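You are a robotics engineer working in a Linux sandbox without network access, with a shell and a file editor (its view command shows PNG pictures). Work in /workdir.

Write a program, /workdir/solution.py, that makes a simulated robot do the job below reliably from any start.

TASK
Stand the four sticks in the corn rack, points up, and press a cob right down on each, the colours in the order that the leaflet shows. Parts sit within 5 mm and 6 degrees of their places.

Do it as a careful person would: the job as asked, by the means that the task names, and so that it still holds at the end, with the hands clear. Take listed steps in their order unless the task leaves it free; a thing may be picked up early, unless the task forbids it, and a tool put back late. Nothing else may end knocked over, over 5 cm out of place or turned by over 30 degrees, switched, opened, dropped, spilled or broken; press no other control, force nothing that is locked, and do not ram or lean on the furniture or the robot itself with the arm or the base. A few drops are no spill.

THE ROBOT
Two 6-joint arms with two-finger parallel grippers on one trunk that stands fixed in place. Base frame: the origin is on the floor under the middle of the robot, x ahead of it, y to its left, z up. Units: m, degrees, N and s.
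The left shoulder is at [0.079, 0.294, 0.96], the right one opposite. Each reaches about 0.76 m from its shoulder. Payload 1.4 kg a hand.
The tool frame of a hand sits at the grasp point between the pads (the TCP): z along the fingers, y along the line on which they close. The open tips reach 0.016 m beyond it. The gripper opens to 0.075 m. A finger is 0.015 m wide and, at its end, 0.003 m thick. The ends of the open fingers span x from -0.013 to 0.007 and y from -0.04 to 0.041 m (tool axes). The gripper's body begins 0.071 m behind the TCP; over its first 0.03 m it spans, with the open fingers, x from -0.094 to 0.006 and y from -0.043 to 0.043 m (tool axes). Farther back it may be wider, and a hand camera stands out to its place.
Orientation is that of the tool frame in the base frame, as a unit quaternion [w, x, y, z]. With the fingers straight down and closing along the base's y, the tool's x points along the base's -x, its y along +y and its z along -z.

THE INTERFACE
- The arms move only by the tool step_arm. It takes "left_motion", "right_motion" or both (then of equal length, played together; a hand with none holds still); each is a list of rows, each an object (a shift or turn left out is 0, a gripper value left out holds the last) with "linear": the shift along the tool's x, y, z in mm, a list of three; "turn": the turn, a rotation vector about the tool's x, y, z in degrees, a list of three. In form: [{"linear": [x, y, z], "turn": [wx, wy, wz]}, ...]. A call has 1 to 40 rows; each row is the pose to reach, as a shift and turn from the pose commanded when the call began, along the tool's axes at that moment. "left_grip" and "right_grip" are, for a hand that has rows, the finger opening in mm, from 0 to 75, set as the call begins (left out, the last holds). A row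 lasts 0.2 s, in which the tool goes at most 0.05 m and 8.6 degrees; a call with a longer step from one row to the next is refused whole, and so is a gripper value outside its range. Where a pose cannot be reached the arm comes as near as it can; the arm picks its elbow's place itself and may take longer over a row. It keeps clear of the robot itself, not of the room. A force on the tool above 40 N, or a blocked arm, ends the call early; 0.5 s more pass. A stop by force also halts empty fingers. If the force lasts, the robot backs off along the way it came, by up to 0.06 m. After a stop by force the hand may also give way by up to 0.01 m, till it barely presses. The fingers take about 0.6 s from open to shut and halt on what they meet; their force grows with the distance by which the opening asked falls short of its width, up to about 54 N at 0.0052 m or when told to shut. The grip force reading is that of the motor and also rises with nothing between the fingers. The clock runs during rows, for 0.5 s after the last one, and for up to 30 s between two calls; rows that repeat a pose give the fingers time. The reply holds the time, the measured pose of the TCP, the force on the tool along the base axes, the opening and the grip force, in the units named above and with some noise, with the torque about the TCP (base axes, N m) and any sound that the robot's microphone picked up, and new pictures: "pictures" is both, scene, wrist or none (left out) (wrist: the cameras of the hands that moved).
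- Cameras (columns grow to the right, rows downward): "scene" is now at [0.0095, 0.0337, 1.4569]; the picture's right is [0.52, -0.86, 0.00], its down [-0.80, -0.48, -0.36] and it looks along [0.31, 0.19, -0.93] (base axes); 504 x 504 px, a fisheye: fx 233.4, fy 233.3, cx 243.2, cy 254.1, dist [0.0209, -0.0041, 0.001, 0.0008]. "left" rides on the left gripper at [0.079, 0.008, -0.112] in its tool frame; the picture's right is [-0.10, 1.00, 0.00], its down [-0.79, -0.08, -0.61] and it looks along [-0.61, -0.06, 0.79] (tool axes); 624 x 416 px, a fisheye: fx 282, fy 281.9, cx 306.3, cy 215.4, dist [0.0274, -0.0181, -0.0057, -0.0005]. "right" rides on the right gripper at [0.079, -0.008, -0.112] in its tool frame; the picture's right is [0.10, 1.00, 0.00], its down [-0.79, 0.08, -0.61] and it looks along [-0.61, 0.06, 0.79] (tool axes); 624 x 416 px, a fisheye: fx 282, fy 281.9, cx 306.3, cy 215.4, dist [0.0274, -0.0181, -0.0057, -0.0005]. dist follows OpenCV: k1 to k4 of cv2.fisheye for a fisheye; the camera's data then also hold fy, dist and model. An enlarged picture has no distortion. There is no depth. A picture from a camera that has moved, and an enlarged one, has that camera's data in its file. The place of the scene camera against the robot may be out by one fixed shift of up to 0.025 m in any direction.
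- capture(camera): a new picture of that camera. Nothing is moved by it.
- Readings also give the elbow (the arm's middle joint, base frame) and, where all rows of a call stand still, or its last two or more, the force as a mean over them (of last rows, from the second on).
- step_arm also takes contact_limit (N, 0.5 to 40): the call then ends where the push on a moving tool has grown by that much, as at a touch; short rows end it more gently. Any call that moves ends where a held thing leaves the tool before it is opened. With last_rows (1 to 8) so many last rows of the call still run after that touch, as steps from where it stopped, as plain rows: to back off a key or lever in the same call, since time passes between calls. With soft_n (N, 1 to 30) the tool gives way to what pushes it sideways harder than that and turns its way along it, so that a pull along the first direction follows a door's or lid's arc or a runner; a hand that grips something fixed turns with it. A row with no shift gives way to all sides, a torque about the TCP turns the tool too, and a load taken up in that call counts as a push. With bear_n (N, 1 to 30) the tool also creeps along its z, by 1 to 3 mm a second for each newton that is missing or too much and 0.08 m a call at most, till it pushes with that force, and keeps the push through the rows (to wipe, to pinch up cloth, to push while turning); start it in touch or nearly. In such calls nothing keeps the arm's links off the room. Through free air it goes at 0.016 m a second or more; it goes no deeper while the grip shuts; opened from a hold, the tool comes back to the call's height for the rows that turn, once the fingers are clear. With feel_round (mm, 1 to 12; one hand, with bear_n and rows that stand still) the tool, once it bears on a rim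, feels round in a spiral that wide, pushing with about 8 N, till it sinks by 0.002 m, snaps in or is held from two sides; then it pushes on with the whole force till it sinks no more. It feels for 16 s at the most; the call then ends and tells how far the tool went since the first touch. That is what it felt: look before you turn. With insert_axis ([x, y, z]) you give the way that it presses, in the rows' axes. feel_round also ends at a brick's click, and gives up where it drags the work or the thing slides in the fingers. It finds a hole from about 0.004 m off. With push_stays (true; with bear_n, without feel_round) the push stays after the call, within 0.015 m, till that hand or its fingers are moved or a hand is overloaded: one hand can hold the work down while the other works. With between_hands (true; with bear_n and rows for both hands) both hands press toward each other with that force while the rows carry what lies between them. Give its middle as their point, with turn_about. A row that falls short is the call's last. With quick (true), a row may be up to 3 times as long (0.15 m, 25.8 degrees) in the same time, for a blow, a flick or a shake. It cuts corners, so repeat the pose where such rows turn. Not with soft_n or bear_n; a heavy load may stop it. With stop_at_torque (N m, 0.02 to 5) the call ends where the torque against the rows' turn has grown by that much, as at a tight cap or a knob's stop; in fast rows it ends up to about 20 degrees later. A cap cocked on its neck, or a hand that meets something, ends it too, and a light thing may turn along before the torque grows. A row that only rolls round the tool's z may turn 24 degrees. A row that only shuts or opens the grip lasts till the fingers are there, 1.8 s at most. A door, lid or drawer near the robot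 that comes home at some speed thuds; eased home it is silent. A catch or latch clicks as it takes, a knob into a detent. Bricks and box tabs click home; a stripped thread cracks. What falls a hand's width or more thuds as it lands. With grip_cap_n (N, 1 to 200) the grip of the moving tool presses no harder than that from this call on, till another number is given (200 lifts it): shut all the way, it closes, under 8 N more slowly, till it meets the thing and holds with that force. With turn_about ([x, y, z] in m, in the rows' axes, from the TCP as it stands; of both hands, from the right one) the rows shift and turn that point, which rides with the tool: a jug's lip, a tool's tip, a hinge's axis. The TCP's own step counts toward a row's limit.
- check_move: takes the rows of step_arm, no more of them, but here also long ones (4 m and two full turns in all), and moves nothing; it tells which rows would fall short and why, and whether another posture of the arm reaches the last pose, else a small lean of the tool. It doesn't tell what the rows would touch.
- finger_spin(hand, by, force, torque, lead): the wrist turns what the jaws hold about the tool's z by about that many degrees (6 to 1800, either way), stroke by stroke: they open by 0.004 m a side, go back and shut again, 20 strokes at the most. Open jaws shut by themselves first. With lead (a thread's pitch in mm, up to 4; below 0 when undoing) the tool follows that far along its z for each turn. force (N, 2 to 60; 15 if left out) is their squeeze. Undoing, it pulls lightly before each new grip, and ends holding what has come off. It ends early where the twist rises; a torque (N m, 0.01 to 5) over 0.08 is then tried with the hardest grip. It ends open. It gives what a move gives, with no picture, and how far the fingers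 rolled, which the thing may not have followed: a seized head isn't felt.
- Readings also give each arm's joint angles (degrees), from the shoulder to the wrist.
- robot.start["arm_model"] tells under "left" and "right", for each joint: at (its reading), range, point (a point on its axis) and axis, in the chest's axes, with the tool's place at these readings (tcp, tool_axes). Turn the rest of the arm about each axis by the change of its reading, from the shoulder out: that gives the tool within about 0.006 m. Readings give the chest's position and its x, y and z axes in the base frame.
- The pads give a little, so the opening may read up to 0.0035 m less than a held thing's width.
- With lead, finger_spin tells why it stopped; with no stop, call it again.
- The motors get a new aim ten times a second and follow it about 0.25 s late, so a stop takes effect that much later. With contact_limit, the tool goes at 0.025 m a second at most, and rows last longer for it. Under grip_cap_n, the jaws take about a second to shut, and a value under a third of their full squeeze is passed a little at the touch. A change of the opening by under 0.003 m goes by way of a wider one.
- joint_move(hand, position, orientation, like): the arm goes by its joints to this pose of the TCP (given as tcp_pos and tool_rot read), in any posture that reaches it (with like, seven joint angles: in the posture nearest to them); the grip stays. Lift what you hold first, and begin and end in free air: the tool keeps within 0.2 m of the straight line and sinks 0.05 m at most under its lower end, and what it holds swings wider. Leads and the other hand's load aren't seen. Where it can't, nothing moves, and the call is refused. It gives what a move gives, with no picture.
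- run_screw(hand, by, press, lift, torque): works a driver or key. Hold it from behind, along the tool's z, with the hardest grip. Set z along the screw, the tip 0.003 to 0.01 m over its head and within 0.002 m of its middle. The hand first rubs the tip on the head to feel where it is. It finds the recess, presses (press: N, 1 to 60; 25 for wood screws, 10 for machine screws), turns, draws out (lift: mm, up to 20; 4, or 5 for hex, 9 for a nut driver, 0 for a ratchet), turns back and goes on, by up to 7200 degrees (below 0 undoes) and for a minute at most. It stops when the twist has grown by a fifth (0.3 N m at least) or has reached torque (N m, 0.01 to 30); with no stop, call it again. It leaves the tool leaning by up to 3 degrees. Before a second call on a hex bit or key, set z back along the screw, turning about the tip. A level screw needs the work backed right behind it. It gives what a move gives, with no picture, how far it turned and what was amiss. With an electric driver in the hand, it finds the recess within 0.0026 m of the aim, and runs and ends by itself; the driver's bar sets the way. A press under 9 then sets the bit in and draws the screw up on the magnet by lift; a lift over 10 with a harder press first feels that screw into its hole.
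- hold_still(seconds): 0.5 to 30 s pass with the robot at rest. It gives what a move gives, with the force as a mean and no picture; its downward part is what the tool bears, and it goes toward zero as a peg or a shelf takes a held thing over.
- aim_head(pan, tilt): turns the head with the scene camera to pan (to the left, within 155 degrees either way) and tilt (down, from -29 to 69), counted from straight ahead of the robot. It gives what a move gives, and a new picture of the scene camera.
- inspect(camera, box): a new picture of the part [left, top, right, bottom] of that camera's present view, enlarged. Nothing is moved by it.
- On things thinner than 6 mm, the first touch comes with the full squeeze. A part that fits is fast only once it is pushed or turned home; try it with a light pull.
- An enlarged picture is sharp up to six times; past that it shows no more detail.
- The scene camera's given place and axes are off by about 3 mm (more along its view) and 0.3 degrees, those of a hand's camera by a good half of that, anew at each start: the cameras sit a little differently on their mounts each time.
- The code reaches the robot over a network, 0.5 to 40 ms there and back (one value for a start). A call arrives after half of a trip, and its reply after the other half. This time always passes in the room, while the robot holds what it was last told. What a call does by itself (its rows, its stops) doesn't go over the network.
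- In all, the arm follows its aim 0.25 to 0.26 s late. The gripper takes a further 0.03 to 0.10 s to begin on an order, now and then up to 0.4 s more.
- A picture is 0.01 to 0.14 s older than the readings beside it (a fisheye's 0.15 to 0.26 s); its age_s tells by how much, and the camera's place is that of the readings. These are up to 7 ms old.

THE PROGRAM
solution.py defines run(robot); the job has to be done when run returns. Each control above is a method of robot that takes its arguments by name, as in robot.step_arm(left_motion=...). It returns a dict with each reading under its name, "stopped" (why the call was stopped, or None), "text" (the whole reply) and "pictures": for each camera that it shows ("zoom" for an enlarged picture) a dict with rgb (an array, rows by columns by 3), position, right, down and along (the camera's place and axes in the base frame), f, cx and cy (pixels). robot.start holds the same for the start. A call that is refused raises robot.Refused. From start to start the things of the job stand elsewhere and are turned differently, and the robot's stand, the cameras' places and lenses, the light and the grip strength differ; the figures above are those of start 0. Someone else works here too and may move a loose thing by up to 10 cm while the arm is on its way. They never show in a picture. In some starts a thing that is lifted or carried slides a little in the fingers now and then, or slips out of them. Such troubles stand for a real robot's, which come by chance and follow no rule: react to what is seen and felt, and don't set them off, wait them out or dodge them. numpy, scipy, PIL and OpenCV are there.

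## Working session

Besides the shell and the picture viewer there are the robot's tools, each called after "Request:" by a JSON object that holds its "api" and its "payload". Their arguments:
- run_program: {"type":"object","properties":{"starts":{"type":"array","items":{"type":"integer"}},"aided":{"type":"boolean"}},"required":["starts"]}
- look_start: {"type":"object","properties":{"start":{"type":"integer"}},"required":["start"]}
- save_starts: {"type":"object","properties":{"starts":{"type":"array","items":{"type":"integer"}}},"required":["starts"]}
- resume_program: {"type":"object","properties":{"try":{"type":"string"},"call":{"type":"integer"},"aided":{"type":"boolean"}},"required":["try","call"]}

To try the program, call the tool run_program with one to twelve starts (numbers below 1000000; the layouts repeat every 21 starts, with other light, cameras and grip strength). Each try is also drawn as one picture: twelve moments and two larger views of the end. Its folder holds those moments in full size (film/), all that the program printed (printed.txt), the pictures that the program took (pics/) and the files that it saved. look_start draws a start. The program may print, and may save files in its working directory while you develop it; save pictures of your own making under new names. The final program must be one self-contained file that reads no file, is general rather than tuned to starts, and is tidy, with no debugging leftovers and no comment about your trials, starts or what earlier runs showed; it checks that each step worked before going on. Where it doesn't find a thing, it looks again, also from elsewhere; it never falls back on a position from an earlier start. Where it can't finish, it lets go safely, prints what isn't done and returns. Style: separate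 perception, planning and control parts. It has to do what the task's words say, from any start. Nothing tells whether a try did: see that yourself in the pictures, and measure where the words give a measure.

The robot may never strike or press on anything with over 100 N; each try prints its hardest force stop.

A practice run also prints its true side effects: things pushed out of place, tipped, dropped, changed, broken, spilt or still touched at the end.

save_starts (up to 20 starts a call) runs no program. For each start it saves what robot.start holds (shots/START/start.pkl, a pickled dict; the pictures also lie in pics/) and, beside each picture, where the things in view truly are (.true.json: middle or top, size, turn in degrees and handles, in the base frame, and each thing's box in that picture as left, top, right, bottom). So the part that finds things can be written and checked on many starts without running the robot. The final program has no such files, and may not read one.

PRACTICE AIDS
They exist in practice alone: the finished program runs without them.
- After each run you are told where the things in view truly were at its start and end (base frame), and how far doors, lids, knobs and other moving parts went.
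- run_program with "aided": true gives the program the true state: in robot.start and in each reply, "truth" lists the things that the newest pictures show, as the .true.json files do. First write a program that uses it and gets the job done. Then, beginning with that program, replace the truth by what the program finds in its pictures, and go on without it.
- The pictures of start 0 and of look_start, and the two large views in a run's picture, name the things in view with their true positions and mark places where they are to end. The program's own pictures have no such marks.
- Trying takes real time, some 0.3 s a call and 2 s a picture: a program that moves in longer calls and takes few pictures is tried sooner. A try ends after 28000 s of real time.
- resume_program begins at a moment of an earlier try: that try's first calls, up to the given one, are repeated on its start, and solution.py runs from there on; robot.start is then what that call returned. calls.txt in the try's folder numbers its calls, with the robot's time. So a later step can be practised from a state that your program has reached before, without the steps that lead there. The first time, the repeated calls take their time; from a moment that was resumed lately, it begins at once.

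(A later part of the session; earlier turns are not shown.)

```bash
cd /workdir/dev; cat parts/80_job.py
```

```text
# ======================================================================================
# Control: the job
# ======================================================================================

ATTEMPTS = 12               # for each part
SETBACKS = (Trouble, np.linalg.LinAlgError)
RIGHT_DOWN = 0.004          # a part seen higher than this over its place is not right down


@dataclass(frozen=True)
class Entry:
    """How a kind of part is set in."""
    tolerance: float        # of its foot's way into the mouth
    doubt: float            # with which the cameras may tell that way
    pushes: tuple           # in N; it gets the next one till it snaps home


ENTRY = {STICK: Entry(0.0005, 0.0007, (4.0,)), COB: Entry(0.0014, 0.0025, (9.0, 11.0, 13.0))}
POISE = 0.007               # a part is lined up with its foot so high over the mouth


@dataclass
class Aim:
    """What the cameras tell of the way into a hole or on to a stick, by the working arm's readings."""
    mouth: np.ndarray           # the point at which the held part's foot has to enter
    home: np.ndarray            # where its foot has to end
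    up: np.ndarray
    doubt: float                # of the foot's place beside the mouth


def poised(tool, seat, foot, axis):
    """The tool pose, near this one, that holds a part with its foot at a point and along an axis."""
    part = tool @ seat
    return pose_of(foot, swing(part[:3, 2], axis) @ part[:3, :3]) @ inverse(seat)


class Job:
    """Takes the parts, one after the other, from where they lie to their places."""

    def __init__(self, robot):
        self.body = Body(robot)
        self.site = Site(self.body)
        self.origin = None              # the part last picked up, as it lay
        self.pressed = set()            # the places of the cobs that are right down
        self.attempts = Counter()       # by place
        self.setbacks = defaultdict(Counter)        # by place, and by the hand that was to set the part in
        self.rack_home = None           # where the rack stood before it was drawn nearer
        self.tow = None                 # the hole by which, and the shift by which, it has to be drawn nearer

    def left_to_do(self):
        """The places, as shape and number of the hole, that are not done yet."""
        return ([(STICK, number) for number in self.site.empty_holes()]
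                + [(COB, number) for number in HOLE_NUMBERS if (COB, number) not in self.pressed])

    def next_place(self):
        if self.tow and self.tow[0] in self.site.empty_holes():
            return STICK, self.tow[0]
        return next(iter(self.left_to_do()), None)

    def holder(self):
        return next((hand for hand in HANDS if self.body.load[hand]), None)

    def prepare(self):
        """Survey the table; if that fails, begin again with the head turned otherwise. Returns whether it worked."""
        for head_turn in HEAD_TURNS:
            try:
                self.site.survey(head_turn)
                self.review(None)
                return True
            except SETBACKS as trouble:
                print(f"survey: {trouble}")
                self.site = Site(self.body)
        return False

    def work(self):
        """Fill the places in their order, with a look at the result after each; a step that fails is tried again."""
        place, failed = self.next_place(), False
        while place and self.attempts[place] < ATTEMPTS:
            self.attempts[place] += 1
            try:
                if failed:
                    self.recover(place)
                if place == self.next_place():
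                    self.supply(*place)
                    self.site.park(*HANDS)
                    self.review(None)
                place, failed = self.next_place(), False
            except SETBACKS as trouble:
                print(f"{place[0].name} {place[1] + 1}: {trouble}")
                failed = True

    def review(self, unsure):
        """Look at the rack; a cob that is not seen right down has to be done again."""
        offsets = self.site.take_stock(unsure)
        self.pressed = {place for place in self.pressed if place in offsets and offsets[place][2] < RIGHT_DOWN}
        self.tow = self.needed_tow()

    def needed_tow(self):
        """How to draw the rack nearer if a place that is left to do is out of reach, or back again afterwards."""
        site, places = self.site, self.left_to_do()
        room, stretch = site.room(without=list(site.placed.values())), stretches(site.rack)
        needed = [number for _, number in places]
        far = [site.wanted(shape, number) for shape, number in places if stretch[number] > EASY_REACH]
        if any(plan_hold(room, part)[2] < 0.1 for part in far):
            self.rack_home = site.rack if self.rack_home is None else self.rack_home
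        elif (self.rack_home is None or not needed or apart(self.rack_home, site.rack) < 0.035
              or stretches(self.rack_home)[needed].max() > EASY_REACH + 0.02):
            return None
        handles = [number for number in np.flatnonzero(stretch < EASY_REACH) if (COB, number) not in site.placed]
        return plan_tow(room, site.rack, self.rack_home, handles, needed)

    def get_clear(self):
        """Take the hands out of any tight spot, an empty one first, and park them."""
        body = self.body
        for hand in sorted(HANDS, key=lambda hand: body.load[hand] is not None):
            if not body.holds(hand):
                body.load[hand] = None
                body.relax(hand)
                if body.opening(hand) < 0.05:
                    body.grip(hand, body.opening(hand) + 0.015)
            if self.site.room(hand).clearance(hand, body.joints(hand), body.opening(hand), body.load[hand]) < 0.015:
                self.site.draw_back(hand)
        self.site.park(*HANDS)

    def recover(self, place):
        """After a failed step, find out anew where everything is."""
        self.get_clear()
        self.review(None if self.holder() else place)
        self.site.search_table()
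        if self.holder() and (self.attempts[place] % 3 == 0 or place != self.next_place()):
            self.lay_down(self.holder())

    def wind_up(self):
        """Leave the hands empty and clear, and tell what is not done."""
        try:
            self.get_clear()
            if self.holder():
                self.lay_down(self.holder())
        except Trouble as trouble:
            print(trouble)
        for shape, number in self.left_to_do():
            print(f"not done: {shape.name} {number + 1}")

    def supply(self, shape, number):
        """Bring the right part to its place at a hole."""
        site, wanted = self.site, self.site.wanted(shape, number)
        if self.tow and (STICK, self.tow[0]) in site.placed:
            return self.draw_rack(*self.tow)
        if (shape, number) in site.placed:
            return self.press_again(number)
        stick = [site.placed[STICK, number]] if shape is COB else []
        setbacks = self.setbacks[shape, number]
        if self.holder() is None:
            self.fetch(wanted, stick, setbacks, whim=0.4 * (self.attempts[shape, number] // 3))
        hand = self.hand_on(Route(site.room(without=stick), shape, wanted.pose, setbacks))
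        setbacks[hand] += 1
        return self.set_in(hand, number, wanted, stick)

    def hand_on(self, route):
        """Pass the held part between the hands for as long as that gives a better hold; returns its holder."""
        for _ in range(4):
            hand = self.holder()
            load = self.body.load[hand]
            direct, onward = (rate(hand, inverse(load.seat)[None]).max() for rate in (route.direct, route.onward))
            if direct + 0.2 > onward:
                return hand
            if onward == -np.inf:
                break
            self.pass_over(hand, route)
        self.lay_down(self.holder())
        raise Trouble(f"the {load.part} needs another grip")

    # ---- picking up and laying down

    def fetch(self, wanted, stick, setbacks, whim):
        site = self.site
        for part in site.find(wanted.colour):
            route = Route(site.room(without=stick + [part]), part.shape, wanted.pose, setbacks)
            if pick := self.home_in(part, route, whim):
                return self.pick_up(part, pick)
        raise Trouble(f"the {wanted} is out of reach")

    def home_in(self, part, route, whim):
        """Bring a hand before a lying part, till its camera finds it as thought; returns the pick, if there is one."""
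        site = self.site
        for _ in range(3):
            pick = plan_pick(site.room(without=[part]), part, route, whim)
            if pick is None:
                return None
            site.park(OTHER[pick.hand])
            self.body.grip(pick.hand, WIDE_OPEN)
            site.go(pick.hand, solve_joints(pick.hand, backed(part.pose @ pick.grip, STAND_OFF)))
            if site.look_again(part, pick.hand) < 0.02:
                return pick
        raise Trouble(f"it is not clear how the {part} lies")

    def close_on(self, hand, part):
        """Shut the fingers; if they don't find the part between them, open them again."""
        self.body.grip(hand, 0.0)
        if not 1.1 * part.shape.radius < self.body.opening(hand) < 2 * part.shape.radius + 0.004:
            self.body.grip(hand, HANDLING[part.shape].opening)
            raise Trouble(f"the {hand} hand missed the {part}")

    def reach(self, hand, tool):
        """Take the open fingers straight to a pose round a part; returns how far they stay from it."""
        body, ahead = self.body, tool[:3, 2]
        self.site.glide(hand, backed(tool, 0.045))
        body.approach(hand, backed(tool, 0.035), ahead, 0.0015)
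        for longest in (0.045, 0.008):
            missing = (tool[:3, 3] - body.pose(hand)[:3, 3]) @ ahead
            if missing > 0.002:
                body.feed(hand, min(missing - 0.0005, longest) * ahead, stride=0.007)
        return apart(tool, body.pose(hand))

    def pick_up(self, part, pick):
        body, site, hand = self.body, self.site, pick.hand
        body.grip(hand, pick.opening)
        if self.reach(hand, above_table(part.pose @ pick.grip, pick.opening, site.rack[2, 3])) > 0.008:
            raise Trouble(f"something keeps the {hand} hand from the {part}")
        self.close_on(hand, part)
        site.lying.remove(part)
        self.origin = replace(part)
        body.set_load(hand, Load(part, inverse(body.pose(hand)) @ part.pose))
        site.draw_back(hand)
        self.look_at_load(hand, [hand])

    def lay_down(self, hand):
        body, site, load = self.body, self.site, self.body.load[hand]
        tool = plan_lay_down(site.room(hand), hand, load, self.origin)
        site.go(hand, solve_joints(hand, shifted(tool, HOVER * Z)))
        site.glide(hand, tool, stride=0.008)
        site.lying.append(body.held(hand))
        body.set_load(hand, None)
        body.grip(hand, HANDLING[load.part.shape].opening)
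        site.draw_back(hand)
        site.park(hand)

    # ---- held parts

    def fit_load(self, hand, views, others=(), anchors=None):
        """Fit other parts, and a hand's load, to views of which one is that hand's; the load's seat is renewed."""
        self.site.check_move(hand, None)
        load, tool, fits = self.body.load[hand], self.body.pose(hand), []
        seat = pinched(load.seat)

        def credit(fit):
            slid = apart(fit.pose(hand) @ inverse(seat), tool)
            return fit.agreement() + 0.1 * (fit is fits[0]) - 3 * slid

        for looseness, order in ((1.0, views), (3.0, views[::-1]), (5.0, views)):
            guess = Guess(replace(load.part, pose=tool @ seat), held_doubt(seat, looseness), hand)
            fit = Fit(order, [*others, guess], self.site.hidden, anchors)
            if not fits or Load(load.part, inverse(tool) @ fit.pose(hand)).touches_pads():
                fits.append(fit)
            if fits[-1].agreement() > (0.82 if len(views) > 1 else 0.6):
                break
        fit = max(fits, key=credit)
        if fit.agreement() > 0.6:
            load.seat = inverse(tool) @ fit.pose(hand)
        elif len(views) > 1:
            raise Trouble(f"the {load.part} in the {hand} hand cannot be made out")
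        return fit

    def look_at_load(self, hand, cameras):
        ends = self.body.held(hand).ends
        return self.fit_load(hand, [self.body.look(camera, ends, margin=0.25) for camera in cameras])

    def pass_over(self, giver, route):
        body, site, taker = self.body, self.site, OTHER[giver]
        load = body.load[giver]
        part, opening = load.part, HANDLING[load.part.shape].opening
        place = np.array([np.clip(self.origin.middle[0] + 0.04, 0.42, 0.52), 0.0, site.rack[2, 3] + 0.17])
        q, grip = plan_hand_over(site.room(), giver, load, route, place)
        site.park(taker)
        site.go(giver, q)
        body.grip(taker, WIDE_OPEN)
        site.go(taker, solve_joints(taker, backed(body.held(giver).pose @ grip, STAND_OFF)))
        fit = self.look_at_load(giver, [giver, taker])
        if fit.agreement(taker) < 0.6:
            raise Trouble(f"the {taker} hand does not see the {part}")
        if hand_gaps(part.shape, inverse(load.seat), grip) < 0.003:
            raise Trouble(f"the {part} has slid too far to be passed as planned")
        pose, giving = fit.pose(taker), body.pose(giver)
        body.grip(taker, opening)
        if self.reach(taker, pose @ grip) > 0.007 or apart(giving, body.pose(giver)) > 0.006:
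            raise Trouble(f"the hands are in each other's way at the {part}")
        site.check_move(giver, None)
        self.close_on(taker, part)
        body.set_load(giver, None)
        body.set_load(taker, Load(part, inverse(body.pose(taker)) @ pose))
        body.grip(giver, opening)
        site.draw_back(giver)
        self.look_at_load(taker, [taker, giver])

    # ---- setting in

    def take_aim(self, hand, number, stick, cameras, jolted):
        """Measure the held part against its hole, or against its stick, which leans more once it has been jolted."""
        body, site = self.body, self.site
        part, hole = body.held(hand), site.hole(number)
        sought = np.r_[part.ends, [hole + 0.02 * Z * (1 if stick else -1)]]
        views = [body.look(camera, sought, margin=0.12) for camera in cameras]
        others = [Guess(other, pose_doubt(0.0007, (1.5 if jolted else 0.6) * DEG, -STICK.seat / 2)) for other in stick]
        anchors = {view: marks for view in views if not stick and (marks := find_hole(view, hole))}
        fit = self.fit_load(hand, views, others, anchors)

        def mouth(state=None):
            return apply(fit.part_pose(others[0], state), STICK.length * Z) if stick else hole

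        home = apply(fit.part_pose(others[0]), -STICK.seat / 2 * Z) - STICK.seat / 2 * Z if stick else hole
        doubt = fit.doubt_of(lambda state: (fit.part_pose(fit.guesses[-1], state)[:3, 3] - mouth(state))[:2])
        frame = fit.frame(hand)
        return Aim(apply(frame, mouth()), apply(frame, home + part.shape.seat * Z), frame[:3, 2],
                   np.sqrt(np.trace(doubt)))

    def post_watch(self, hand, number, stick, eyes):
        """Send the other hand to where it sees the hole, or the stick's point, from another side than these eyes."""
        body, site, helper = self.body, self.site, OTHER[hand]
        mouth = site.hole(number) + (STICK.length + STICK.seat if stick else 0.0) * Z
        load = body.load[hand]
        stages = [poised(body.pose(hand), load.seat, mouth + height * Z, Z) for height in (0.03, 0.0, -0.04)]
        balls = [arm_balls(hand, solve_joints(hand, stage), WIDE_OPEN) for stage in stages]
        room = replace(site.room(without=stick), other_arm=tuple(map(np.concatenate, zip(*balls))))
        wanted = mouth + np.outer(np.linspace(-0.08 if stick else 0, load.part.shape.length, 14), Z)
        body.grip(helper, WIDE_OPEN)
        site.go_to_any(helper, watch_postures(room, helper, mouth + np.outer([0.002, 0.012], Z), wanted, eyes))

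    def line_up(self, hand, number, stick, failures):
        """Bring the held part's foot just over the mouth, on the line along which the shoulder will lower it."""
        body, load = self.body, self.body.load[hand]
        entry = ENTRY[load.part.shape]
        stray = (failures > 1) * 1.5 * entry.tolerance * heading(np.float64(2.4 * failures))
        cameras = [hand, OTHER[hand]] + ["scene"] * bool(stick)
        eyes = [apply(body.pose(hand), CAMERA_SEAT[hand])]
        self.post_watch(hand, number, stick, eyes)
        self.site.check_rack()
        for look in range(10):
            aim = self.take_aim(hand, number, stick, cameras, failures > 0)
            part, target = body.held(hand), aim.mouth + stray - 0.0005 * aim.up
            way = shoulder_swing(hand, body.pose(hand), load.seat[:3, 3])
            height = (part.at(0) - target) @ aim.up
            aside = np.linalg.norm(part.at(0) - height * way / (way @ aim.up) - target)
            sure = aim.doubt < entry.doubt * (2.2 if len(eyes) > 2 else 1.0)
            if (look and sure and aside < entry.tolerance * (1 + look / 4) and 0.001 < height < POISE + 0.005
                    and angle_between(part.axis, aim.up) < 2 * DEG):
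                return aim
            if look and not sure:
                if "scene" in cameras:
                    eyes.append(apply(body.pose(OTHER[hand]), CAMERA_SEAT[OTHER[hand]]))
                    self.post_watch(hand, number, stick, eyes)
                cameras = [hand, OTHER[hand], "scene"]
            over = target + (POISE + 0.003 * (not sure)) * way / (way @ aim.up)
            body.approach(hand, poised(body.pose(hand), load.seat, over, aim.up), -aim.up, 0.7 * entry.tolerance,
                          load.seat[:3, 3], rounds=4)
        raise Trouble(f"the {load.part} cannot be lined up")

    def enter(self, hand, aim):
        """Lower the part's foot into the mouth; if it lands beside it, lift it again."""
        body, seat, over = self.body, self.body.load[hand].seat, self.body.pose(hand)
        body.dip(hand, seat[:3, 3], (body.held(hand).at(0) - aim.mouth) @ aim.up + 0.003)
        body.feed(hand, -0.012 * aim.up, stride=0.002)
        self.site.check_move(hand, None)
        entered = (aim.mouth - body.held(hand).at(0)) @ aim.up > 0.0075
        if not entered:
            self.site.glide(hand, shifted(over, 0.005 * aim.up), stride=0.01)
        return entered

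    def press(self, hand):
        """Push the held part down; returns whether it was heard to snap home."""
        body, load, snaps = self.body, self.body.load[hand], self.body.snaps
        for force in ENTRY[load.part.shape].pushes:
            if body.snaps == snaps:
                body.push(hand, -force * Z, load.seat[:3, 3])
        return body.snaps > snaps

    def let_go(self, hand):
        shape, self.body.load[hand] = self.body.load[hand].part.shape, None
        self.body.grip(hand, HANDLING[shape].opening)
        self.site.draw_back(hand)

    def set_in(self, hand, number, wanted, stick):
        body, site, load = self.body, self.site, self.body.load[hand]
        tools, _ = best_placing(site.room(without=stick), hand, inverse(load.seat)[None], wanted.shape, wanted.pose)
        site.park(OTHER[hand])
        site.go(hand, solve_joints(hand, shifted(tools[0], HOVER * Z)))
        for failures in range(6):
            aim = self.line_up(hand, number, stick, failures)
            if self.enter(hand, aim):
                break
        else:
            raise Trouble(f"the {wanted} does not go in")
        home = poised(body.pose(hand), load.seat, aim.home, aim.up)
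        body.feed(hand, home[:3, 3] - body.pose(hand)[:3, 3])
        snapped = self.press(hand)
        if not snapped and (body.held(hand).at(0) - aim.home) @ aim.up > 0.006:
            site.glide(hand, shifted(home, 0.052 * aim.up), stride=0.008)
            raise Trouble(f"the {wanted} does not go right down")
        site.placed[wanted.shape, number] = wanted
        if stick and snapped:
            self.pressed.add((COB, number))
        self.let_go(hand)

    # ---- parts that stand in the rack

    def take_hold(self, shape, number):
        """Close a hand on a part that stands in the rack; returns that hand."""
        body, site = self.body, self.site
        if self.holder():
            self.lay_down(self.holder())
        part = site.placed[shape, number]
        hand, tool, score = plan_hold(site.room(without=[part, site.placed[STICK, number]]), part)
        if score <= 0:
            raise Trouble(f"the {part} is out of reach")
        body.grip(hand, WIDE_OPEN)
        site.go(hand, solve_joints(hand, backed(tool, STAND_OFF)))
        fit = site.fit_standing(part, [site.look_at_rack(hand), site.look_at_rack("scene")])
        if fit is None:
            raise Trouble(f"the {part} is not seen in the rack")
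        seen = fit.pose(hand)
        body.grip(hand, HANDLING[shape].opening)
        if self.reach(hand, seen @ inverse(part.pose) @ tool) > 0.008:
            raise Trouble(f"something keeps the {hand} hand from the {part}")
        self.close_on(hand, part)
        body.load[hand] = Load(replace(part), inverse(body.pose(hand)) @ seen)
        return hand

    def press_again(self, number):
        """Press down a cob that is on its stick already."""
        hand = self.take_hold(COB, number)
        self.press(hand)
        self.pressed.add((COB, number))
        self.let_go(hand)

    def draw_rack(self, number, shift):
        """Slide the rack by one of its sticks."""
        body, hand = self.body, self.take_hold(STICK, number)
        goal = body.pose(hand)[:3, 3] + shift
        for _ in range(3):
            missing = goal - body.pose(hand)[:3, 3]
            if np.linalg.norm(missing) > 0.003 and apart(body.read_pose(hand), body.aim[hand]) < LONGEST_LEAD:
                body.feed(hand, missing, stride=0.003)
        self.press(hand)
        self.let_go(hand)


def run(robot):
    job = Job(robot)
    if job.prepare():
        job.work()
    job.wind_up()
```

```bash
cd /workdir/dev; cat parts/70_scout.py
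```

```text
# ======================================================================================
# Control: looking round and moving about
# ======================================================================================

TABLE_AREA = np.array([[0.35, 0.45, TABLE_HEIGHT_GUESS], [0.9, -0.4, TABLE_HEIGHT_GUESS]])
RACK_SPACE = np.r_[RACK_CORNERS, RACK_HOLES + (COB.seat + COB.length) * Z]
SEARCH_SPOTS = np.array([(x, y, TABLE_HEIGHT_GUESS) for x in (0.42, 0.7) for y in (0.3, 0.0, -0.3)])
SEARCH_RADIUS = 0.215
LYING_HEIGHT = {STICK: 0.015, COB: 0.024}       # of the axis over the table, roughly
HEAD_TURNS = np.array([[0, 48], [15, 42], [-15, 54]]) * DEG
SURVEY_LOOKS = 7


def square(middle, radius):
    return middle + radius * heading(np.arange(4) * np.pi / 2)


class Site:
    """What is known of the table, and the robot's ways of finding it out and of getting about."""

    def __init__(self, body):
        self.body = body
        self.sides = (-0.42, 0.6)
        self.leaflet, self.order = None, None
        self.lying = []
        self.missed = []        # the points at which a hand did not find what seemed to lie there
        self.placed = {}        # the parts that stand in the rack, by shape and number of the hole

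    @property
    def calibration(self):
        return self.body.calibration

    @property
    def rack(self):
        return self.calibration.rack()

    def hole(self, number):
        return apply(self.rack, RACK_HOLES[number])

    def wanted(self, shape, number):
        """The part that belongs at a hole, as it should stand."""
        colour = "wood" if shape is STICK else self.order[number]
        return Part(shape, part_pose(self.hole(number) + shape.seat * Z, Z), colour)

    def empty_holes(self):
        return [number for number in HOLE_NUMBERS if (STICK, number) not in self.placed]

    def room(self, hand=None, without=(), headroom=0.0):
        """The room as it is for one arm, or with no arm in it."""
        boxes = [(self.rack @ pose_of(RACK_HEIGHT / 2 * Z), np.r_[RACK_HALF, RACK_HEIGHT / 2])]
        if self.leaflet is not None:
            boxes.append((self.leaflet @ pose_of([0, LEAFLET_SIZE[1] / 2, -0.1]), np.r_[LEAFLET_SIZE / 2, 0.1] + 0.008))
        parts = [part for part in self.lying + list(self.placed.values()) if part not in without]
        return Room(self.rack[2, 3] + headroom, self.sides, boxes, parts, hand and self.body.balls(OTHER[hand]))

    def hidden(self, view, part, points):
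        """Which points of a part the arms or other things hide from a view."""
        itself = [other for other in self.room().parts if np.linalg.norm(other.middle - part.middle) < 0.03]
        hidden = self.room(without=itself).hides(view.eye, points)
        for hand in HANDS:
            arm = arm_balls(hand, self.body.joints(hand), self.body.opening(hand))
            hidden |= hidden_by_balls(view.eye, points, *arm)
        return hidden

    # ---- moving about

    def check_move(self, hand, stopped):
        if self.body.load[hand] and not self.body.holds(hand):
            part, self.body.load[hand] = self.body.load[hand].part, None
            self.body.relax(hand)
            raise Trouble(f"the {part} has slipped out of the {hand} hand")
        if stopped:
            raise Trouble(f"the {hand} arm was stopped ({stopped})")

    def go_to_any(self, hand, postures, headroom=0.0):
        """Take an arm to the first of these postures that has a free path; returns whether one has."""
        body, room = self.body, self.room(hand, headroom=headroom)
        for q in postures:
            if np.abs(body.joints(hand) - q).max() < 1.5 * DEG:
                return True
            for berth in (0.0, 0.03, 0.07):
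                wary = replace(room, other_arm=(room.other_arm[0], room.other_arm[1] + berth))
                path = plan_path(wary, hand, body.joints(hand), q, body.opening(hand), body.load[hand])
                if path is None:
                    break
                if body.can_follow(hand, path):
                    self.check_move(hand, body.follow(hand, path))
                    return True
        return False

    def go(self, hand, q, headroom=0.0):
        if not self.go_to_any(hand, [q], headroom):
            raise Trouble(f"no free path for the {hand} arm")

    def glide(self, hand, pose, stride=0.02):
        self.check_move(hand, self.body.glide(hand, pose, stride))

    def draw_back(self, hand):
        """Take a hand a little way out of a tight spot; most of that way will do."""
        body = self.body
        goal = plan_retreat(self.room(hand), hand, body.pose(hand), body.opening(hand), body.load[hand])
        stopped = body.glide(hand, goal)
        self.check_move(hand, apart(body.pose(hand), goal) > 0.035 and stopped)

    def park(self, *hands, headroom=0.0):
        """Take arms out of the way; one that is hemmed in goes last."""
        hands = sorted(hands, key=lambda hand: np.abs(self.body.joints(hand) - PARK[hand]).sum())
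        for hand in [hand for hand in hands if not self.go_to_any(hand, [PARK[hand]], headroom)]:
            if not self.go_to_any(hand, [PARK[hand]]):
                self.draw_back(hand)
                self.go(hand, PARK[hand])

    # ---- the first survey

    def survey(self, head_turn):
        """Find the rack, the leaflet and the parts, and calibrate the robot on the rack."""
        self.body.calibration = Calibration()
        self.park(*HANDS, headroom=0.1)
        self.body.turn_head(*head_turn)
        overview = self.body.look("scene", TABLE_AREA, margin=0.0)
        if not (self.find_rack(overview) and self.find_leaflet(overview)):
            raise Trouble("the rack or the leaflet is not in sight")
        beside = self.body.look("scene", square(np.array([0.64, -0.55, self.rack[2, 3]]), 0.24), margin=0.1)
        self.calibrate("left")
        self.sides = (right_edge(self.body.place(beside), self.rack[2, 3]) + 0.02, self.sides[1])
        self.calibrate("right")
        if label_side([sight for sight, _ in self.calibration.sights]) < 0:
            self.calibration.turn_rack_round()
        self.calibration.settle()
        self.find_leaflet(self.body.place(overview))
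        self.search_table()

    def find_rack(self, overview):
        rough = spot_rack(overview, self.rack[2, 3])
        if rough is None:
            return False
        if rough[:3, 0] @ self.rack[:3, 0] < 0:
            rough = rough @ spun(np.pi)
        trial = copy.deepcopy(self.calibration)
        trial.restart_rack(rough)
        view = self.body.look("scene", apply(rough, RACK_CORNERS))
        sight = sight_rack(view, rough, trial.doubt_against_rack(view), self.empty_holes())
        if sight is None or not trial.learn(sight):
            return False
        self.body.calibration = trial
        self.placed = {place: self.wanted(*place) for place in self.placed}
        return True

    def find_leaflet(self, overview):
        leaflet = find_leaflet(overview, self.rack)
        if leaflet is None:
            return False
        self.leaflet = leaflet
        last_picture = np.array([[0.25, 0, 0], [0.5, 0.45, 0]]) * np.r_[LEAFLET_SIZE, 0]
        for corners, margin in ((last_picture, 0.2), (LEAFLET_CORNERS, 0.05)):
            self.order = self.order or read_order(self.body.look("scene", apply(leaflet, corners), margin), leaflet)
        return self.order is not None

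    def tour(self, hand, count):
        """Take a hand's camera to one place after another from which it sees the rack."""
        self.body.grip(hand, WIDE_OPEN)
        for q in survey_postures(self.room(hand, headroom=0.03), hand, self.rack, count):
            if self.go_to_any(hand, [q], headroom=0.05):
                yield
        self.park(hand, headroom=0.05)

    def calibrate(self, hand):
        learned = 0
        for count in (SURVEY_LOOKS, 2 * SURVEY_LOOKS):
            for _ in self.tour(hand, count):
                view = self.body.look(hand, apply(self.rack, RACK_CORNERS), margin=0.3)
                sight = sight_rack(view, self.rack, view.doubt)
                learned += sight is not None and self.calibration.learn(sight)
            if learned >= 4:
                return
        raise Trouble(f"the {hand} camera cannot make out the rack")

    # ---- the rack and what stands in it

    def look_at_rack(self, camera):
        """A view of the rack and all that it may hold, with the marks of the rack's edges if they are found."""
        view = self.body.look(camera, apply(self.rack, RACK_SPACE), margin=0.05)
        sight = sight_rack(view, self.rack, view.doubt, self.empty_holes())
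        return view, sight and replace(sight.marks, points=apply(self.rack, sight.marks.points))

    def fit_standing(self, part, looks):
        """The fit of a part that should stand in the rack, or None if it is not seen there."""
        fit = Fit([view for view, _ in looks], [Guess(part, standing_doubt(part.shape))], self.hidden,
                  {view: marks for view, marks in looks if marks})
        return fit if max(fit.agreement(view.camera) for view in fit.views) > 0.6 else None

    def check_rack(self):
        if rack_strays(self.body.look("scene", apply(self.rack, RACK_SPACE), margin=0.05), self.rack, self.leaflet):
            raise Trouble("the rack has been moved")

    def follow_rack(self):
        """A look at the rack with the scene camera, after finding it anew if it has moved."""
        view, marks = self.look_at_rack("scene")
        if marks and np.percentile(np.abs(marks.misses(view, view.pose)), 85) < 2.0:
            return view, marks
        for pan, tilt in HEAD_TURNS:
            self.body.turn_head(pan, tilt)
            if self.find_rack(self.body.look("scene", TABLE_AREA, margin=0.0)):
                return self.look_at_rack("scene")
        raise Trouble("the rack is not in sight")

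    def take_stock(self, unsure):
        """Check what stands in the rack, and look for a part at the unsure place too.

        Returns, for each place, how far the part that stands there is seen to be off it.
        """
        look, offsets = self.follow_rack(), {}
        places = [place for place in self.placed if place[0] is COB or (COB, place[1]) not in self.placed]
        for place in places + [unsure] * (unsure is not None and unsure not in self.placed):
            part = self.wanted(*place)
            fit = self.fit_standing(part, [look])
            if fit is None and place in self.placed:
                fit = self.look_closer(part)
            self.placed.pop(place, None)
            if fit is not None:
                self.placed[place], offsets[place] = part, replace(part, pose=fit.pose()).middle - part.middle
        return offsets

    def look_closer(self, part):
        """Fit a standing part from the hands' cameras; None if they don't see it either."""
        for hand in HANDS:
            if self.body.load[hand] is None:
                for _ in self.tour(hand, 3):
                    if fit := self.fit_standing(part, [self.look_at_rack(hand)]):
                        self.park(hand)
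                        return fit
        return None

    # ---- lying parts

    def parts_in(self, view, colour, around, radius):
        """The lying parts of a colour that a view shows near a point."""
        height = self.rack[2, 3] + LYING_HEIGHT[shape_of(colour)]
        parts = []
        for spotted in spot_parts(view, colour, np.r_[around[:2], height], radius):
            line = np.linspace(view.eye, spotted.middle, 300)
            if any(distance_to_part(line, part).min() < 0.004 for part in self.placed.values()):
                continue
            on_top = view.on_level(view.project(spotted.middle), self.hole(0)[2] + spotted.shape.radius)
            if np.all(np.abs(apply(inverse(self.rack), on_top)[:2]) < RACK_HALF):
                spotted.pose = shifted(spotted.pose, on_top - spotted.middle)
            parts.append(confirm_part([view], spotted, self.hidden))
        return [part for part in parts if part]

    def search_near(self, around, camera="scene"):
        """Bring up to date which parts lie near a point."""
        around = np.r_[around[:2], self.rack[2, 3] + 0.02]
        view = self.body.look(camera, square(around, SEARCH_RADIUS + 0.04), margin=0.0)
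        away = [part.colour for part in self.placed.values() if part.shape is COB]
        away += [load.part.colour for load in self.body.load.values() if load and load.part.shape is COB]
        for colour in ["wood"] * bool(self.empty_holes()) + [colour for colour in COB_COLOURS if colour not in away]:
            found = self.parts_in(view, colour, around, SEARCH_RADIUS)
            reach = SEARCH_RADIUS - 0.03 if camera == "scene" else 0.0
            self.lying = found + [part for part in self.lying if part.colour != colour or (
                np.linalg.norm(part.middle - around) > reach
                and all(np.linalg.norm(part.middle - new.middle) > 0.02 for new in found))]

    def search_table(self):
        self.lying = []
        for spot in SEARCH_SPOTS:
            self.search_near(spot)

    def searches(self):
        """Look over the table again and again, from ever other places."""
        for pan, tilt in HEAD_TURNS[::-1]:
            self.body.turn_head(pan, tilt)
            self.search_table()
            yield
        for hand in HANDS:
            self.body.grip(hand, WIDE_OPEN)
            for spot in SEARCH_SPOTS[SIGN[hand] * SEARCH_SPOTS[:, 1] >= 0]:
                if self.go_to_any(hand, overhead_postures(self.room(hand), hand, spot), headroom=0.04):
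                    self.search_near(spot, hand)
                    yield
            self.park(hand)

    def look_again(self, part, hand):
        """Fit a lying part anew from close by; returns how far its ends are from where they seemed to be."""
        views = [self.body.look(camera, part.ends, margin=0.3) for camera in (hand, "scene")]
        seen = confirm_part(views, part, self.hidden, thorough=True)
        if seen is None:
            self.missed.append(part.middle)
            raise Trouble(f"the {part} is not where it was")
        error, part.pose = np.linalg.norm(seen.ends - part.ends, axis=1).max(), seen.pose
        self.lying = [other for other in self.lying
                      if other is part or distance_to_part(other.middle, part) > 0.004]
        return error

    def misses(self, part):
        return sum(np.linalg.norm(point - part.middle) < 0.015 for point in self.missed)

    def known(self, colour):
        """The lying parts of a colour: those on the rack first, then from left to right, the doubtful ones last."""
        best = sorted((part for part in self.lying if part.colour == colour),
                      key=lambda part: self.misses(part) // 2 - part.merit)
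        best = best[:len(self.empty_holes()) if colour == "wood" else 1]
        return sorted(best, key=lambda part: (self.misses(part), part.merit < 0.75 * best[0].merit,
                                              part.middle[2] < self.hole(0)[2], -part.middle[1]))

    def find(self, colour):
        """The lying parts of a colour, freshly seen."""
        def any_likely():
            return any(self.misses(part) < 2 for part in self.known(colour))

        if self.known(colour):
            self.search_near(self.known(colour)[0].middle)
        if not any_likely():
            any(any_likely() for _ in self.searches())
        self.park(*HANDS)
        if not self.known(colour):
            raise Trouble(f"no {name_of(colour)} is in sight")
        return self.known(colour)
```

```bash
cd /workdir/dev; cat parts/55_grips.py; cat parts/20_things.py
```

```text
# ======================================================================================
# Planning: grips and hand-overs
# ======================================================================================

@dataclass(frozen=True)
class Handling:
    """How a kind of part is taken and set in."""
    opening: float          # of the fingers, before they take it...
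    narrow_opening: float   # ... and where another part lies close by
    pick_depth: float       # how far the tool point goes past the axis of a lying part
    pick_heights: tuple     # distances from the foot at which it may be picked up...
    hold_heights: tuple     # ... or taken in the air
    passing_cost: float     # how much better a hold must be to be worth a hand-over


HANDLING = {
    STICK: Handling(0.026, 0.017, -0.007, (0.047, 0.056, 0.065, 0.074, 0.081),
                    (0.018, 0.033, 0.048, 0.063, 0.078, 0.088, 0.098, 0.108), 0.5),
    COB: Handling(0.064, 0.052, 0.0, (0.045, 0.06, 0.075, 0.09), (0.03, 0.045, 0.06, 0.075, 0.09, 0.102), 0.9)}
STAND_OFF = 0.06            # a hand comes to a part in a straight line from this far
LONGEST_NUDGE = 0.03        # of a loose part that lies in the fingers' way
HOVER = 0.06                # a part is first brought this high over its place


def grip_pose(height, lean, spin=0.0, depth=0.0, flip=0.0):
    """Tool pose in a part's frame; with a positive lean the fingers point toward the foot."""
    height, lean, spin, flip = np.broadcast_arrays(height, lean, spin, flip)
    rot = tool_axes(spin, lean, flip)
    return pose_of(np.multiply.outer(height, Z) + depth * rot[..., 2], rot)


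def spun(angle):
    return pose_of(np.zeros(3), turn(2, angle))


def backed(pose, distance):
    return pose @ pose_of(-distance * Z)


def comfort(room, hand, poses, opening):
    """How well an arm takes these poses: 1 with room to spare, below 0 if it cannot."""
    q = solve_joints(hand, poses)
    score = np.minimum(np.minimum(joint_room(q) / (10 * DEG), (q[..., 2] - ELBOW_STRAIGHT) / (40 * DEG)), 1)
    reached = score > 0
    if reached.any():
        gaps = room.gaps(hand, q[reached], opening, reaching=True)
        score[reached] = np.min([score[reached], (gaps[:, :FINGERS_START].min(-1) - 0.004) / 0.016,
                                 gaps[:, FINGERS_START:].min(-1) / 0.008], 0)
    return score


def best_placing(room, hand, grips, shape, goal):
    """For each grip on a part, the best tool pose to bring the part to its goal, with a score."""
    poses = goal @ spun(np.arange(0, 360, 6) * DEG) @ grips[:, None]
    opening = HANDLING[shape].opening
    score = np.minimum(comfort(room, hand, poses, opening), comfort(room, hand, shifted(poses, HOVER * Z), opening))
    ranking = score - 0.3 * np.abs(solve_joints(hand, poses)[..., 4])
    best = np.arange(len(grips)), ranking.argmax(1)
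    return poses[best], score[best]


def standard_grips(shape):
    """The grips with which a part is taken in the air or where it stands."""
    heights, leans = combinations(HANDLING[shape].hold_heights, np.array([-32, -16, 0, 8, 16, 22, 28, 36]) * DEG)
    grips = grip_pose(heights, leans)
    palm = carried(grips, PALM_BALLS)
    return grips[(distance_to_part(palm[0], Part(shape, np.eye(4))) - palm[1]).min(1) > 0.004]


def plan_hold(room, part):
    """The hand and the tool pose that best hold a part where it stands, with a score."""
    grips, options = standard_grips(part.shape), []
    for hand in HANDS:
        tools, scores = best_placing(room, hand, grips, part.shape, part.pose)
        best = np.argmax(scores - 2 * np.abs(grips[:, 2, 3] - 0.07))
        options.append((hand, tools[best], scores[best]))
    return max(options, key=lambda option: option[2])


def hand_gaps(shape, giving, taking):
    """Least gap between two hands at these poses while one of them lets go and the other takes hold."""
    shut, opened = hand_balls(2 * shape.radius), hand_balls(HANDLING[shape].opening)
    return np.minimum(gaps_between(carried(giving, shut), carried(taking, opened)).min(-1),
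                      gaps_between(carried(giving, opened), carried(taking, shut)).min(-1))


class Route:
    """Rates the ways from a grip on a part to its goal: directly, or by one or two hand-overs."""

    def __init__(self, room, shape, goal, setbacks):
        self.room, self.shape, self.goal = room, shape, goal
        self.setbacks = setbacks        # how often each hand has failed at this goal
        self.grips = standard_grips(shape)
        self.merits = {hand: self.direct(hand, self.grips) for hand in HANDS}
        passing = self.passing(self.grips)
        self.merits = {hand: np.maximum(self.merits[hand], (passing + self.merits[OTHER[hand]]).max(1))
                       for hand in HANDS}

    def direct(self, hand, grips):
        """Merit of setting the part in with each of these grips; the hand's camera had better see below its foot."""
        _, score = best_placing(self.room, hand, grips, self.shape, self.goal)
        below = apply(inverse(grips), -0.016 * Z) - CAMERA_SEAT[hand]
        blind = np.clip(np.arctan2(below[:, 0], below[:, 2]) / (4 * DEG) - 0.6, 0, 1)
        merit = score - 0.06 / np.maximum(score, 0.05) - 6 * np.abs(grips[:, 2, 3] - 0.08) - 0.25 * blind
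        return np.where(score > 0, merit - 0.4 * self.setbacks[hand], -np.inf)

    def passing(self, grips):
        """Merit, below 0, of passing the part from each of these grips to each of the standard ones."""
        facing = spun(110 * DEG - np.arctan2(grips[:, 1, 2], grips[:, 0, 2])) @ grips
        gaps = np.array([hand_gaps(self.shape, grip, self.grips) for grip in facing])
        off_middle = np.abs(self.grips[:, 2, 3] - self.shape.length / 2)
        merit = 25 * np.minimum(gaps - 0.016, 0) - 2 * off_middle - HANDLING[self.shape].passing_cost
        return np.where(gaps > 0.007, merit, -np.inf)

    def onward(self, hand, grips):
        """Merit of each standard grip of the other hand as the next one after each of these."""
        return self.passing(grips) + self.merits[OTHER[hand]]

    def prospect(self, hand, grips):
        """Merit of each of these grips, allowing for its coming out a little otherwise than planned."""
        merits = []
        for error in (0, -1, 1):
            taken = shifted(grips, 0.005 * error * Z) @ pose_of(np.zeros(3), turn(1, 5 * DEG * error))
            merits.append(np.maximum(self.direct(hand, taken), self.onward(hand, taken).max(1)))
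        return np.mean(np.maximum(merits, merits[0] - 3), 0)


@dataclass
class Pick:
    """How to pick a part up."""
    hand: str
    grip: np.ndarray        # the tool's pose in the part's frame
    opening: float


def plan_pick(room, part, route, whim):
    """The pick that serves best for a lying part, or None; a whim varies the choice."""
    random = np.random.default_rng(int(100 * whim))
    handling = HANDLING[part.shape]
    heights, leans, flips = combinations(handling.pick_heights, np.arange(-48, 37, 6) * DEG, (0, np.pi))
    spins = np.array([0, -10, 10, -20, 20]) * DEG
    grips = grip_pose(heights[:, None], leans[:, None], spins, handling.pick_depth, flips[:, None])
    tools, best = part.pose @ grips, (-np.inf, None)
    for hand in HANDS:
        q = solve_joints(hand, tools)
        score = np.minimum(comfort(replace(room, give=LONGEST_NUDGE), hand, tools, handling.opening),
                           comfort(room, hand, backed(tools, STAND_OFF), handling.opening))
        gaps = np.minimum(room.gaps(hand, q, handling.opening, reaching=True)[..., FINGERS_START:].min(-1), 0.004)
        strain = 0.5 * np.abs(leans[:, None]) + 2 * np.abs(spins) + 0.2 * np.abs(q[..., 5]) - 60 * gaps
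        score = np.where(score > 0, score - strain, -np.inf)
        usable = np.flatnonzero(score.max(1) > -np.inf)
        if not len(usable):
            continue
        options = usable, score[usable].argmax(1)
        merit = score[options] + route.prospect(hand, grips[options])
        merit += whim * (random.random(len(merit)) + random.random())
        if merit.max() > best[0]:
            opening = np.clip(handling.opening + 2 * gaps[options], handling.narrow_opening, handling.opening)
            best = (merit.max(), Pick(hand, grips[options][merit.argmax()], opening[merit.argmax()]))
    return best[1]


def above_table(tool, opening, table):
    """The tool pose, drawn back so far that the fingers no more than touch the table."""
    middles, radii = carried(tool, hand_balls(opening))
    return backed(tool, max(table - 0.003 - (middles[:, 2] - radii).min(), 0) / -tool[2, 2])


def plan_lay_down(room, hand, load, origin):
    """Tool pose that holds a part lying low over a free spot, best of all over the one it came from."""
    shape = load.part.shape
    x, y, yaw = combinations(np.arange(0.4, 0.61, 0.05), np.arange(-0.3, 0.31, 0.05), np.arange(0, 360, 30) * DEG)
    middles = np.r_[[origin.middle] * 2, np.c_[x, y, x]]
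    middles[:, 2] = room.table + max(shape.radius + 0.008, 0.028)
    axes = np.r_[[origin.axis, -origin.axis], heading(yaw)] * [1, 1, 0]
    parts = np.array([part_pose(middle - shape.length / 2 * axis, axis) for middle, axis in zip(middles, axes)])
    tools = parts[:, None] @ spun(np.arange(0, 360, 15) * DEG) @ inverse(load.seat)
    tools = tools[range(len(tools)), tools[..., 2, 2].argmin(1)]
    opening = HANDLING[shape].opening
    merit = np.min([comfort(room, hand, tools, opening), comfort(room, hand, shifted(tools, HOVER * Z), opening),
                    room.gaps(hand, solve_joints(hand, tools), opening, load, True)[:, LOAD_START:].min(1) / 0.01], 0)
    if merit.max() <= 0:
        raise Trouble(f"there is no place to lay the {load.part} down")
    distance = np.linalg.norm(middles - origin.middle, axis=1)
    return tools[np.where(merit > 0, merit + (np.arange(len(merit)) < 2) - distance, -np.inf).argmax()]


def meetings(room, giver, load, grip, place):
    """Joints of the giver, and the taker's grip spun to suit, for hand-overs near a place; the best first."""
    taker, shape = OTHER[giver], load.part.shape
    opening = HANDLING[shape].opening
    grips = spun(np.arange(0, 360, 5) * DEG) @ grip
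    gaps = hand_gaps(shape, inverse(load.seat), grips)
    waiting = gaps_between(carried(backed(grips, STAND_OFF), hand_balls(WIDE_OPEN)),
                           carried(inverse(load.seat), hand_balls(2 * shape.radius))).min(-1)
    usable = np.flatnonzero((gaps > 0.006) & (waiting > 0.012))
    if not len(usable):
        return
    random = np.random.default_rng(2)
    n = 20000
    which = random.choice(usable, n)
    rot = tool_axes(-SIGN[giver] * random.uniform(-10, 100, n) * DEG, random.uniform(-20, 90, n) * DEG,
                    random.uniform(-100, 100, n) * DEG)
    give = pose_of(place + random.normal(0, [0.04, 0.04, 0.03], (n, 3)), rot)
    take = give @ load.seat @ grips[which]
    q_give, q_take = solve_joints(giver, give), solve_joints(taker, take)
    q_wait = solve_joints(taker, backed(take, STAND_OFF))
    spare = np.min([joint_room(q) for q in (q_give, q_take, q_wait, solve_joints(giver, backed(give, STAND_OFF)))], 0)
    merit = (np.minimum(gaps[which], 0.018) / 0.018 + 10 * np.minimum(waiting[which], 0.04)
             + np.minimum(spare, 25 * DEG) - 3 * np.linalg.norm(give[:, :3, 3] - place, axis=1) - 3 * give[:, 2, 3]
             - 0.15 * (np.abs(q_give[:, 4:]).sum(1) + np.abs(q_take[:, 4:]).sum(1))
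             - 0.3 * np.abs(np.sum(give[:, :3, 1] * take[:, :3, 1], 1)))
    chosen = np.flatnonzero(spare > 10 * DEG)
    chosen = chosen[np.argsort(-merit[chosen])][:600]
    links = arm_balls(giver, q_give[chosen], opening)[0][:, :HAND_START]
    clear = [room.clearance(giver, q_give[chosen], opening, load), room.clearance(taker, q_take[chosen], opening)]
    clear += [gaps_between((links, 0.05), arm_balls(taker, q[chosen], opening)).min(-1) for q in (q_take, q_wait)]
    for k in chosen[np.min(clear, 0) > 0.025][:3]:
        yield q_give[k], grips[which[k]]


def plan_hand_over(room, giver, load, route, place):
    """Joints of the giver and the grip for the taker, which can get there from where it is parked."""
    taker = OTHER[giver]
    merits = route.onward(giver, inverse(load.seat)[None])[0]
    for k in np.argsort(-merits)[:min(8, np.isfinite(merits).sum())]:
        for q, grip in meetings(room, giver, load, route.grips[k], place):
            waiting = solve_joints(taker, backed(forward(giver, q) @ load.seat @ grip, STAND_OFF))
            shared = replace(room, other_arm=arm_balls(giver, q, 2 * load.part.shape.radius, load))
            if plan_path(shared, taker, PARK[taker], waiting, WIDE_OPEN):
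                return q, grip
    raise Trouble(f"no way to pass the {load.part} to the {taker} hand")


# ======================================================================================
# Planning: drawing the rack nearer
# ======================================================================================

EASY_REACH = 0.715          # a hole that is no farther from an arm's root is always within its reach
RACK_LEEWAY = (0.085, 24 * DEG)     # how far the rack may be shifted and turned from where it stood
RACK_GYRATION = 0.125       # mean distance from the rack's middle at which the table's friction acts


def stretches(rack):
    """How far each hole is from the nearer arm."""
    holes = apply(rack, RACK_HOLES)
    return np.min([np.linalg.norm((holes - ARM_ROOT[hand])[..., :2], axis=-1) for hand in HANDS], 0)


def towed(rack, number, shifts, steps=10):
    """Where the rack slides to when a stick in one of its holes is moved by each of these shifts."""
    lever = RACK_HOLES[number][0]
    for _ in range(steps):
        step = (shifts[:, None] @ rack[..., :3, :3])[:, 0] / steps
        spin = lever * step[:, 1] / (RACK_GYRATION ** 2 + lever ** 2)
        rack = rack @ pose_of(step - np.outer(spin * lever, Y), turn(2, spin))
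    return rack


def plan_tow(room, rack, home, handles, needed):
    """One of the handle holes, and the shift of a stick in it, that puts the rack in a better place; or None.

    The best place is the one nearest to its home at which the needed holes are within easy reach.
    """
    x, y = combinations(*[np.arange(-0.12, 0.121, 0.005)] * 2)
    shifts = np.c_[x, y, np.zeros_like(x)]
    rim = np.linspace(RACK_CORNERS[4:], np.roll(RACK_CORNERS[4:], 1, 0), 12).reshape(-1, 3) + 0.02 * Z

    def gaps(racks):
        points = apply(racks, rim)
        distances = [distance_to_part(points, part) for part in room.parts if part.lies]
        return np.min(distances + [distance_to_box(points, *box) for box in room.boxes[1:]], 0).min(-1)

    def drawback(racks):
        return np.maximum(stretches(racks)[..., needed].max(-1), EASY_REACH) + 0.1 * apart(home, racks)

    best = (drawback(rack) - 0.002, None)
    for number in handles:
        racks = towed(rack, number, shifts)
        turned = np.abs(difference(home, racks)[:, 5])
        allowed = ((apart(home, racks) < RACK_LEEWAY[0]) & (turned < RACK_LEEWAY[1])
                   & (gaps(racks) >= min(gaps(rack), 0.02)))
        cost = np.where(allowed, drawback(racks), np.inf) + 0.01 * np.linalg.norm(shifts, axis=1)
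        cost += 0.02 * (stretches(rack)[number] - stretches(rack).min()) + 0.003 * turned
        if cost.min() < best[0]:
            best = (cost.min(), (number, shifts[cost.argmin()]))
    return best[1]


# ======================================================================================
# The things of the job
# ======================================================================================

TABLE_HEIGHT_GUESS = 0.74
CLUTTER_HEIGHT = 0.017      # the tray's rim and the stick rest stay below this

# The rack's frame lies on the table under its middle; x runs along the holes, from left
# to right for someone who faces the label.
RACK_HALF = np.array([0.145, 0.055])
RACK_HEIGHT = 0.045
RACK_CORNERS = np.array([[sx * RACK_HALF[0], sy * RACK_HALF[1], z] for z in (RACK_HEIGHT, 0.0)
                         for sx, sy in ((-1, -1), (1, -1), (1, 1), (-1, 1))])
HOLE_RADIUS = 0.004
RACK_HOLES = np.array([[x, 0.0, RACK_HEIGHT] for x in (-0.105, -0.035, 0.035, 0.105)])
HOLE_NUMBERS = range(len(RACK_HOLES))

# The leaflet's frame lies in the middle of its lower edge; x runs to the right and y up the sheet.
LEAFLET_SIZE = np.array([0.424, 0.3])
LEAFLET_SLOPE = 60 * DEG
LEAFLET_CORNERS = np.array([[-0.5, 0, 0], [0.5, 0, 0], [0.5, 1, 0], [-0.5, 1, 0]]) * np.r_[LEAFLET_SIZE, 0]


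@dataclass(frozen=True)
class Shape:
    """A body of revolution: its radius at some distances from its foot."""
    name: str
    heights: tuple
    radii: tuple
    roughness: float        # how far its outline strays from that
    weight: float           # in N
    seat: float             # height of its foot over the rack's top when it is right down

    @property
    def length(self):
        return self.heights[-1]

    @property
    def radius(self):
        return max(self.radii)

    def radius_at(self, heights):
        return np.interp(heights, self.heights, self.radii)


STICK = Shape("stick", (0, 0.001, 0.118, 0.13), (0.0025, 0.0035, 0.0035, 0.0007), 0.0002, 0.0, -0.038)
COB = Shape("cob", (0, 0.006, 0.1, 0.13, 0.15), (0.017, 0.0215, 0.021, 0.016, 0.006), 0.001, 2.1, 0.052)

# Tints (log of red over green, and of blue over green), and how much they vary.
TINTS = {"wood": (0.26, -0.42, 0.1, 0.12), "white": (0.15, -0.3, 0.08, 0.09), "yellow": (0.35, -1.1, 0.13, 0.3),
         "red": (0.9, -0.35, 0.25, 0.18), "purple": (0.28, 0.2, 0.14, 0.13),
         "paper": (0.15, -0.2, 0.1, 0.1), "table": (0.4, -0.37, 0.08, 0.09)}
TABLE_RGB = np.array([88.0, 56.0, 35.5])        # as a camera with no colour cast shows it
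COB_COLOURS = ("white", "yellow", "red", "purple")


@dataclass(eq=False)
class Part:
    """A stick or a cob. Its frame lies in the middle of its foot, with z toward its point."""
    shape: Shape
    pose: np.ndarray
    colour: str = "wood"
    merit: float = 1.0      # how clearly it was seen

    def at(self, height):
        return self.pose[:3, 3] + np.multiply.outer(height, self.axis)

    @property
    def axis(self):
        return self.pose[:3, 2]

    @property
    def middle(self):
        return self.at(self.shape.length / 2)

    @property
    def lies(self):
        return abs(self.axis[2]) < 0.9

    @property
    def ends(self):
        return self.at(np.array([0, self.shape.length]))

    def __str__(self):
        return name_of(self.colour)


def name_of(colour):
    return "stick" if colour == "wood" else f"{colour} cob"


def shape_of(colour):
    return STICK if colour == "wood" else COB


def part_pose(foot, axis):
    """A part's frame; its x points down if the part lies, and ahead if it stands."""
    axis = unit(np.asarray(axis, float))
    across = unit(np.cross(axis, X if abs(axis[2]) > 0.9 else -Z))
    return pose_of(foot, np.stack([np.cross(across, axis), across, axis], -1))
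```

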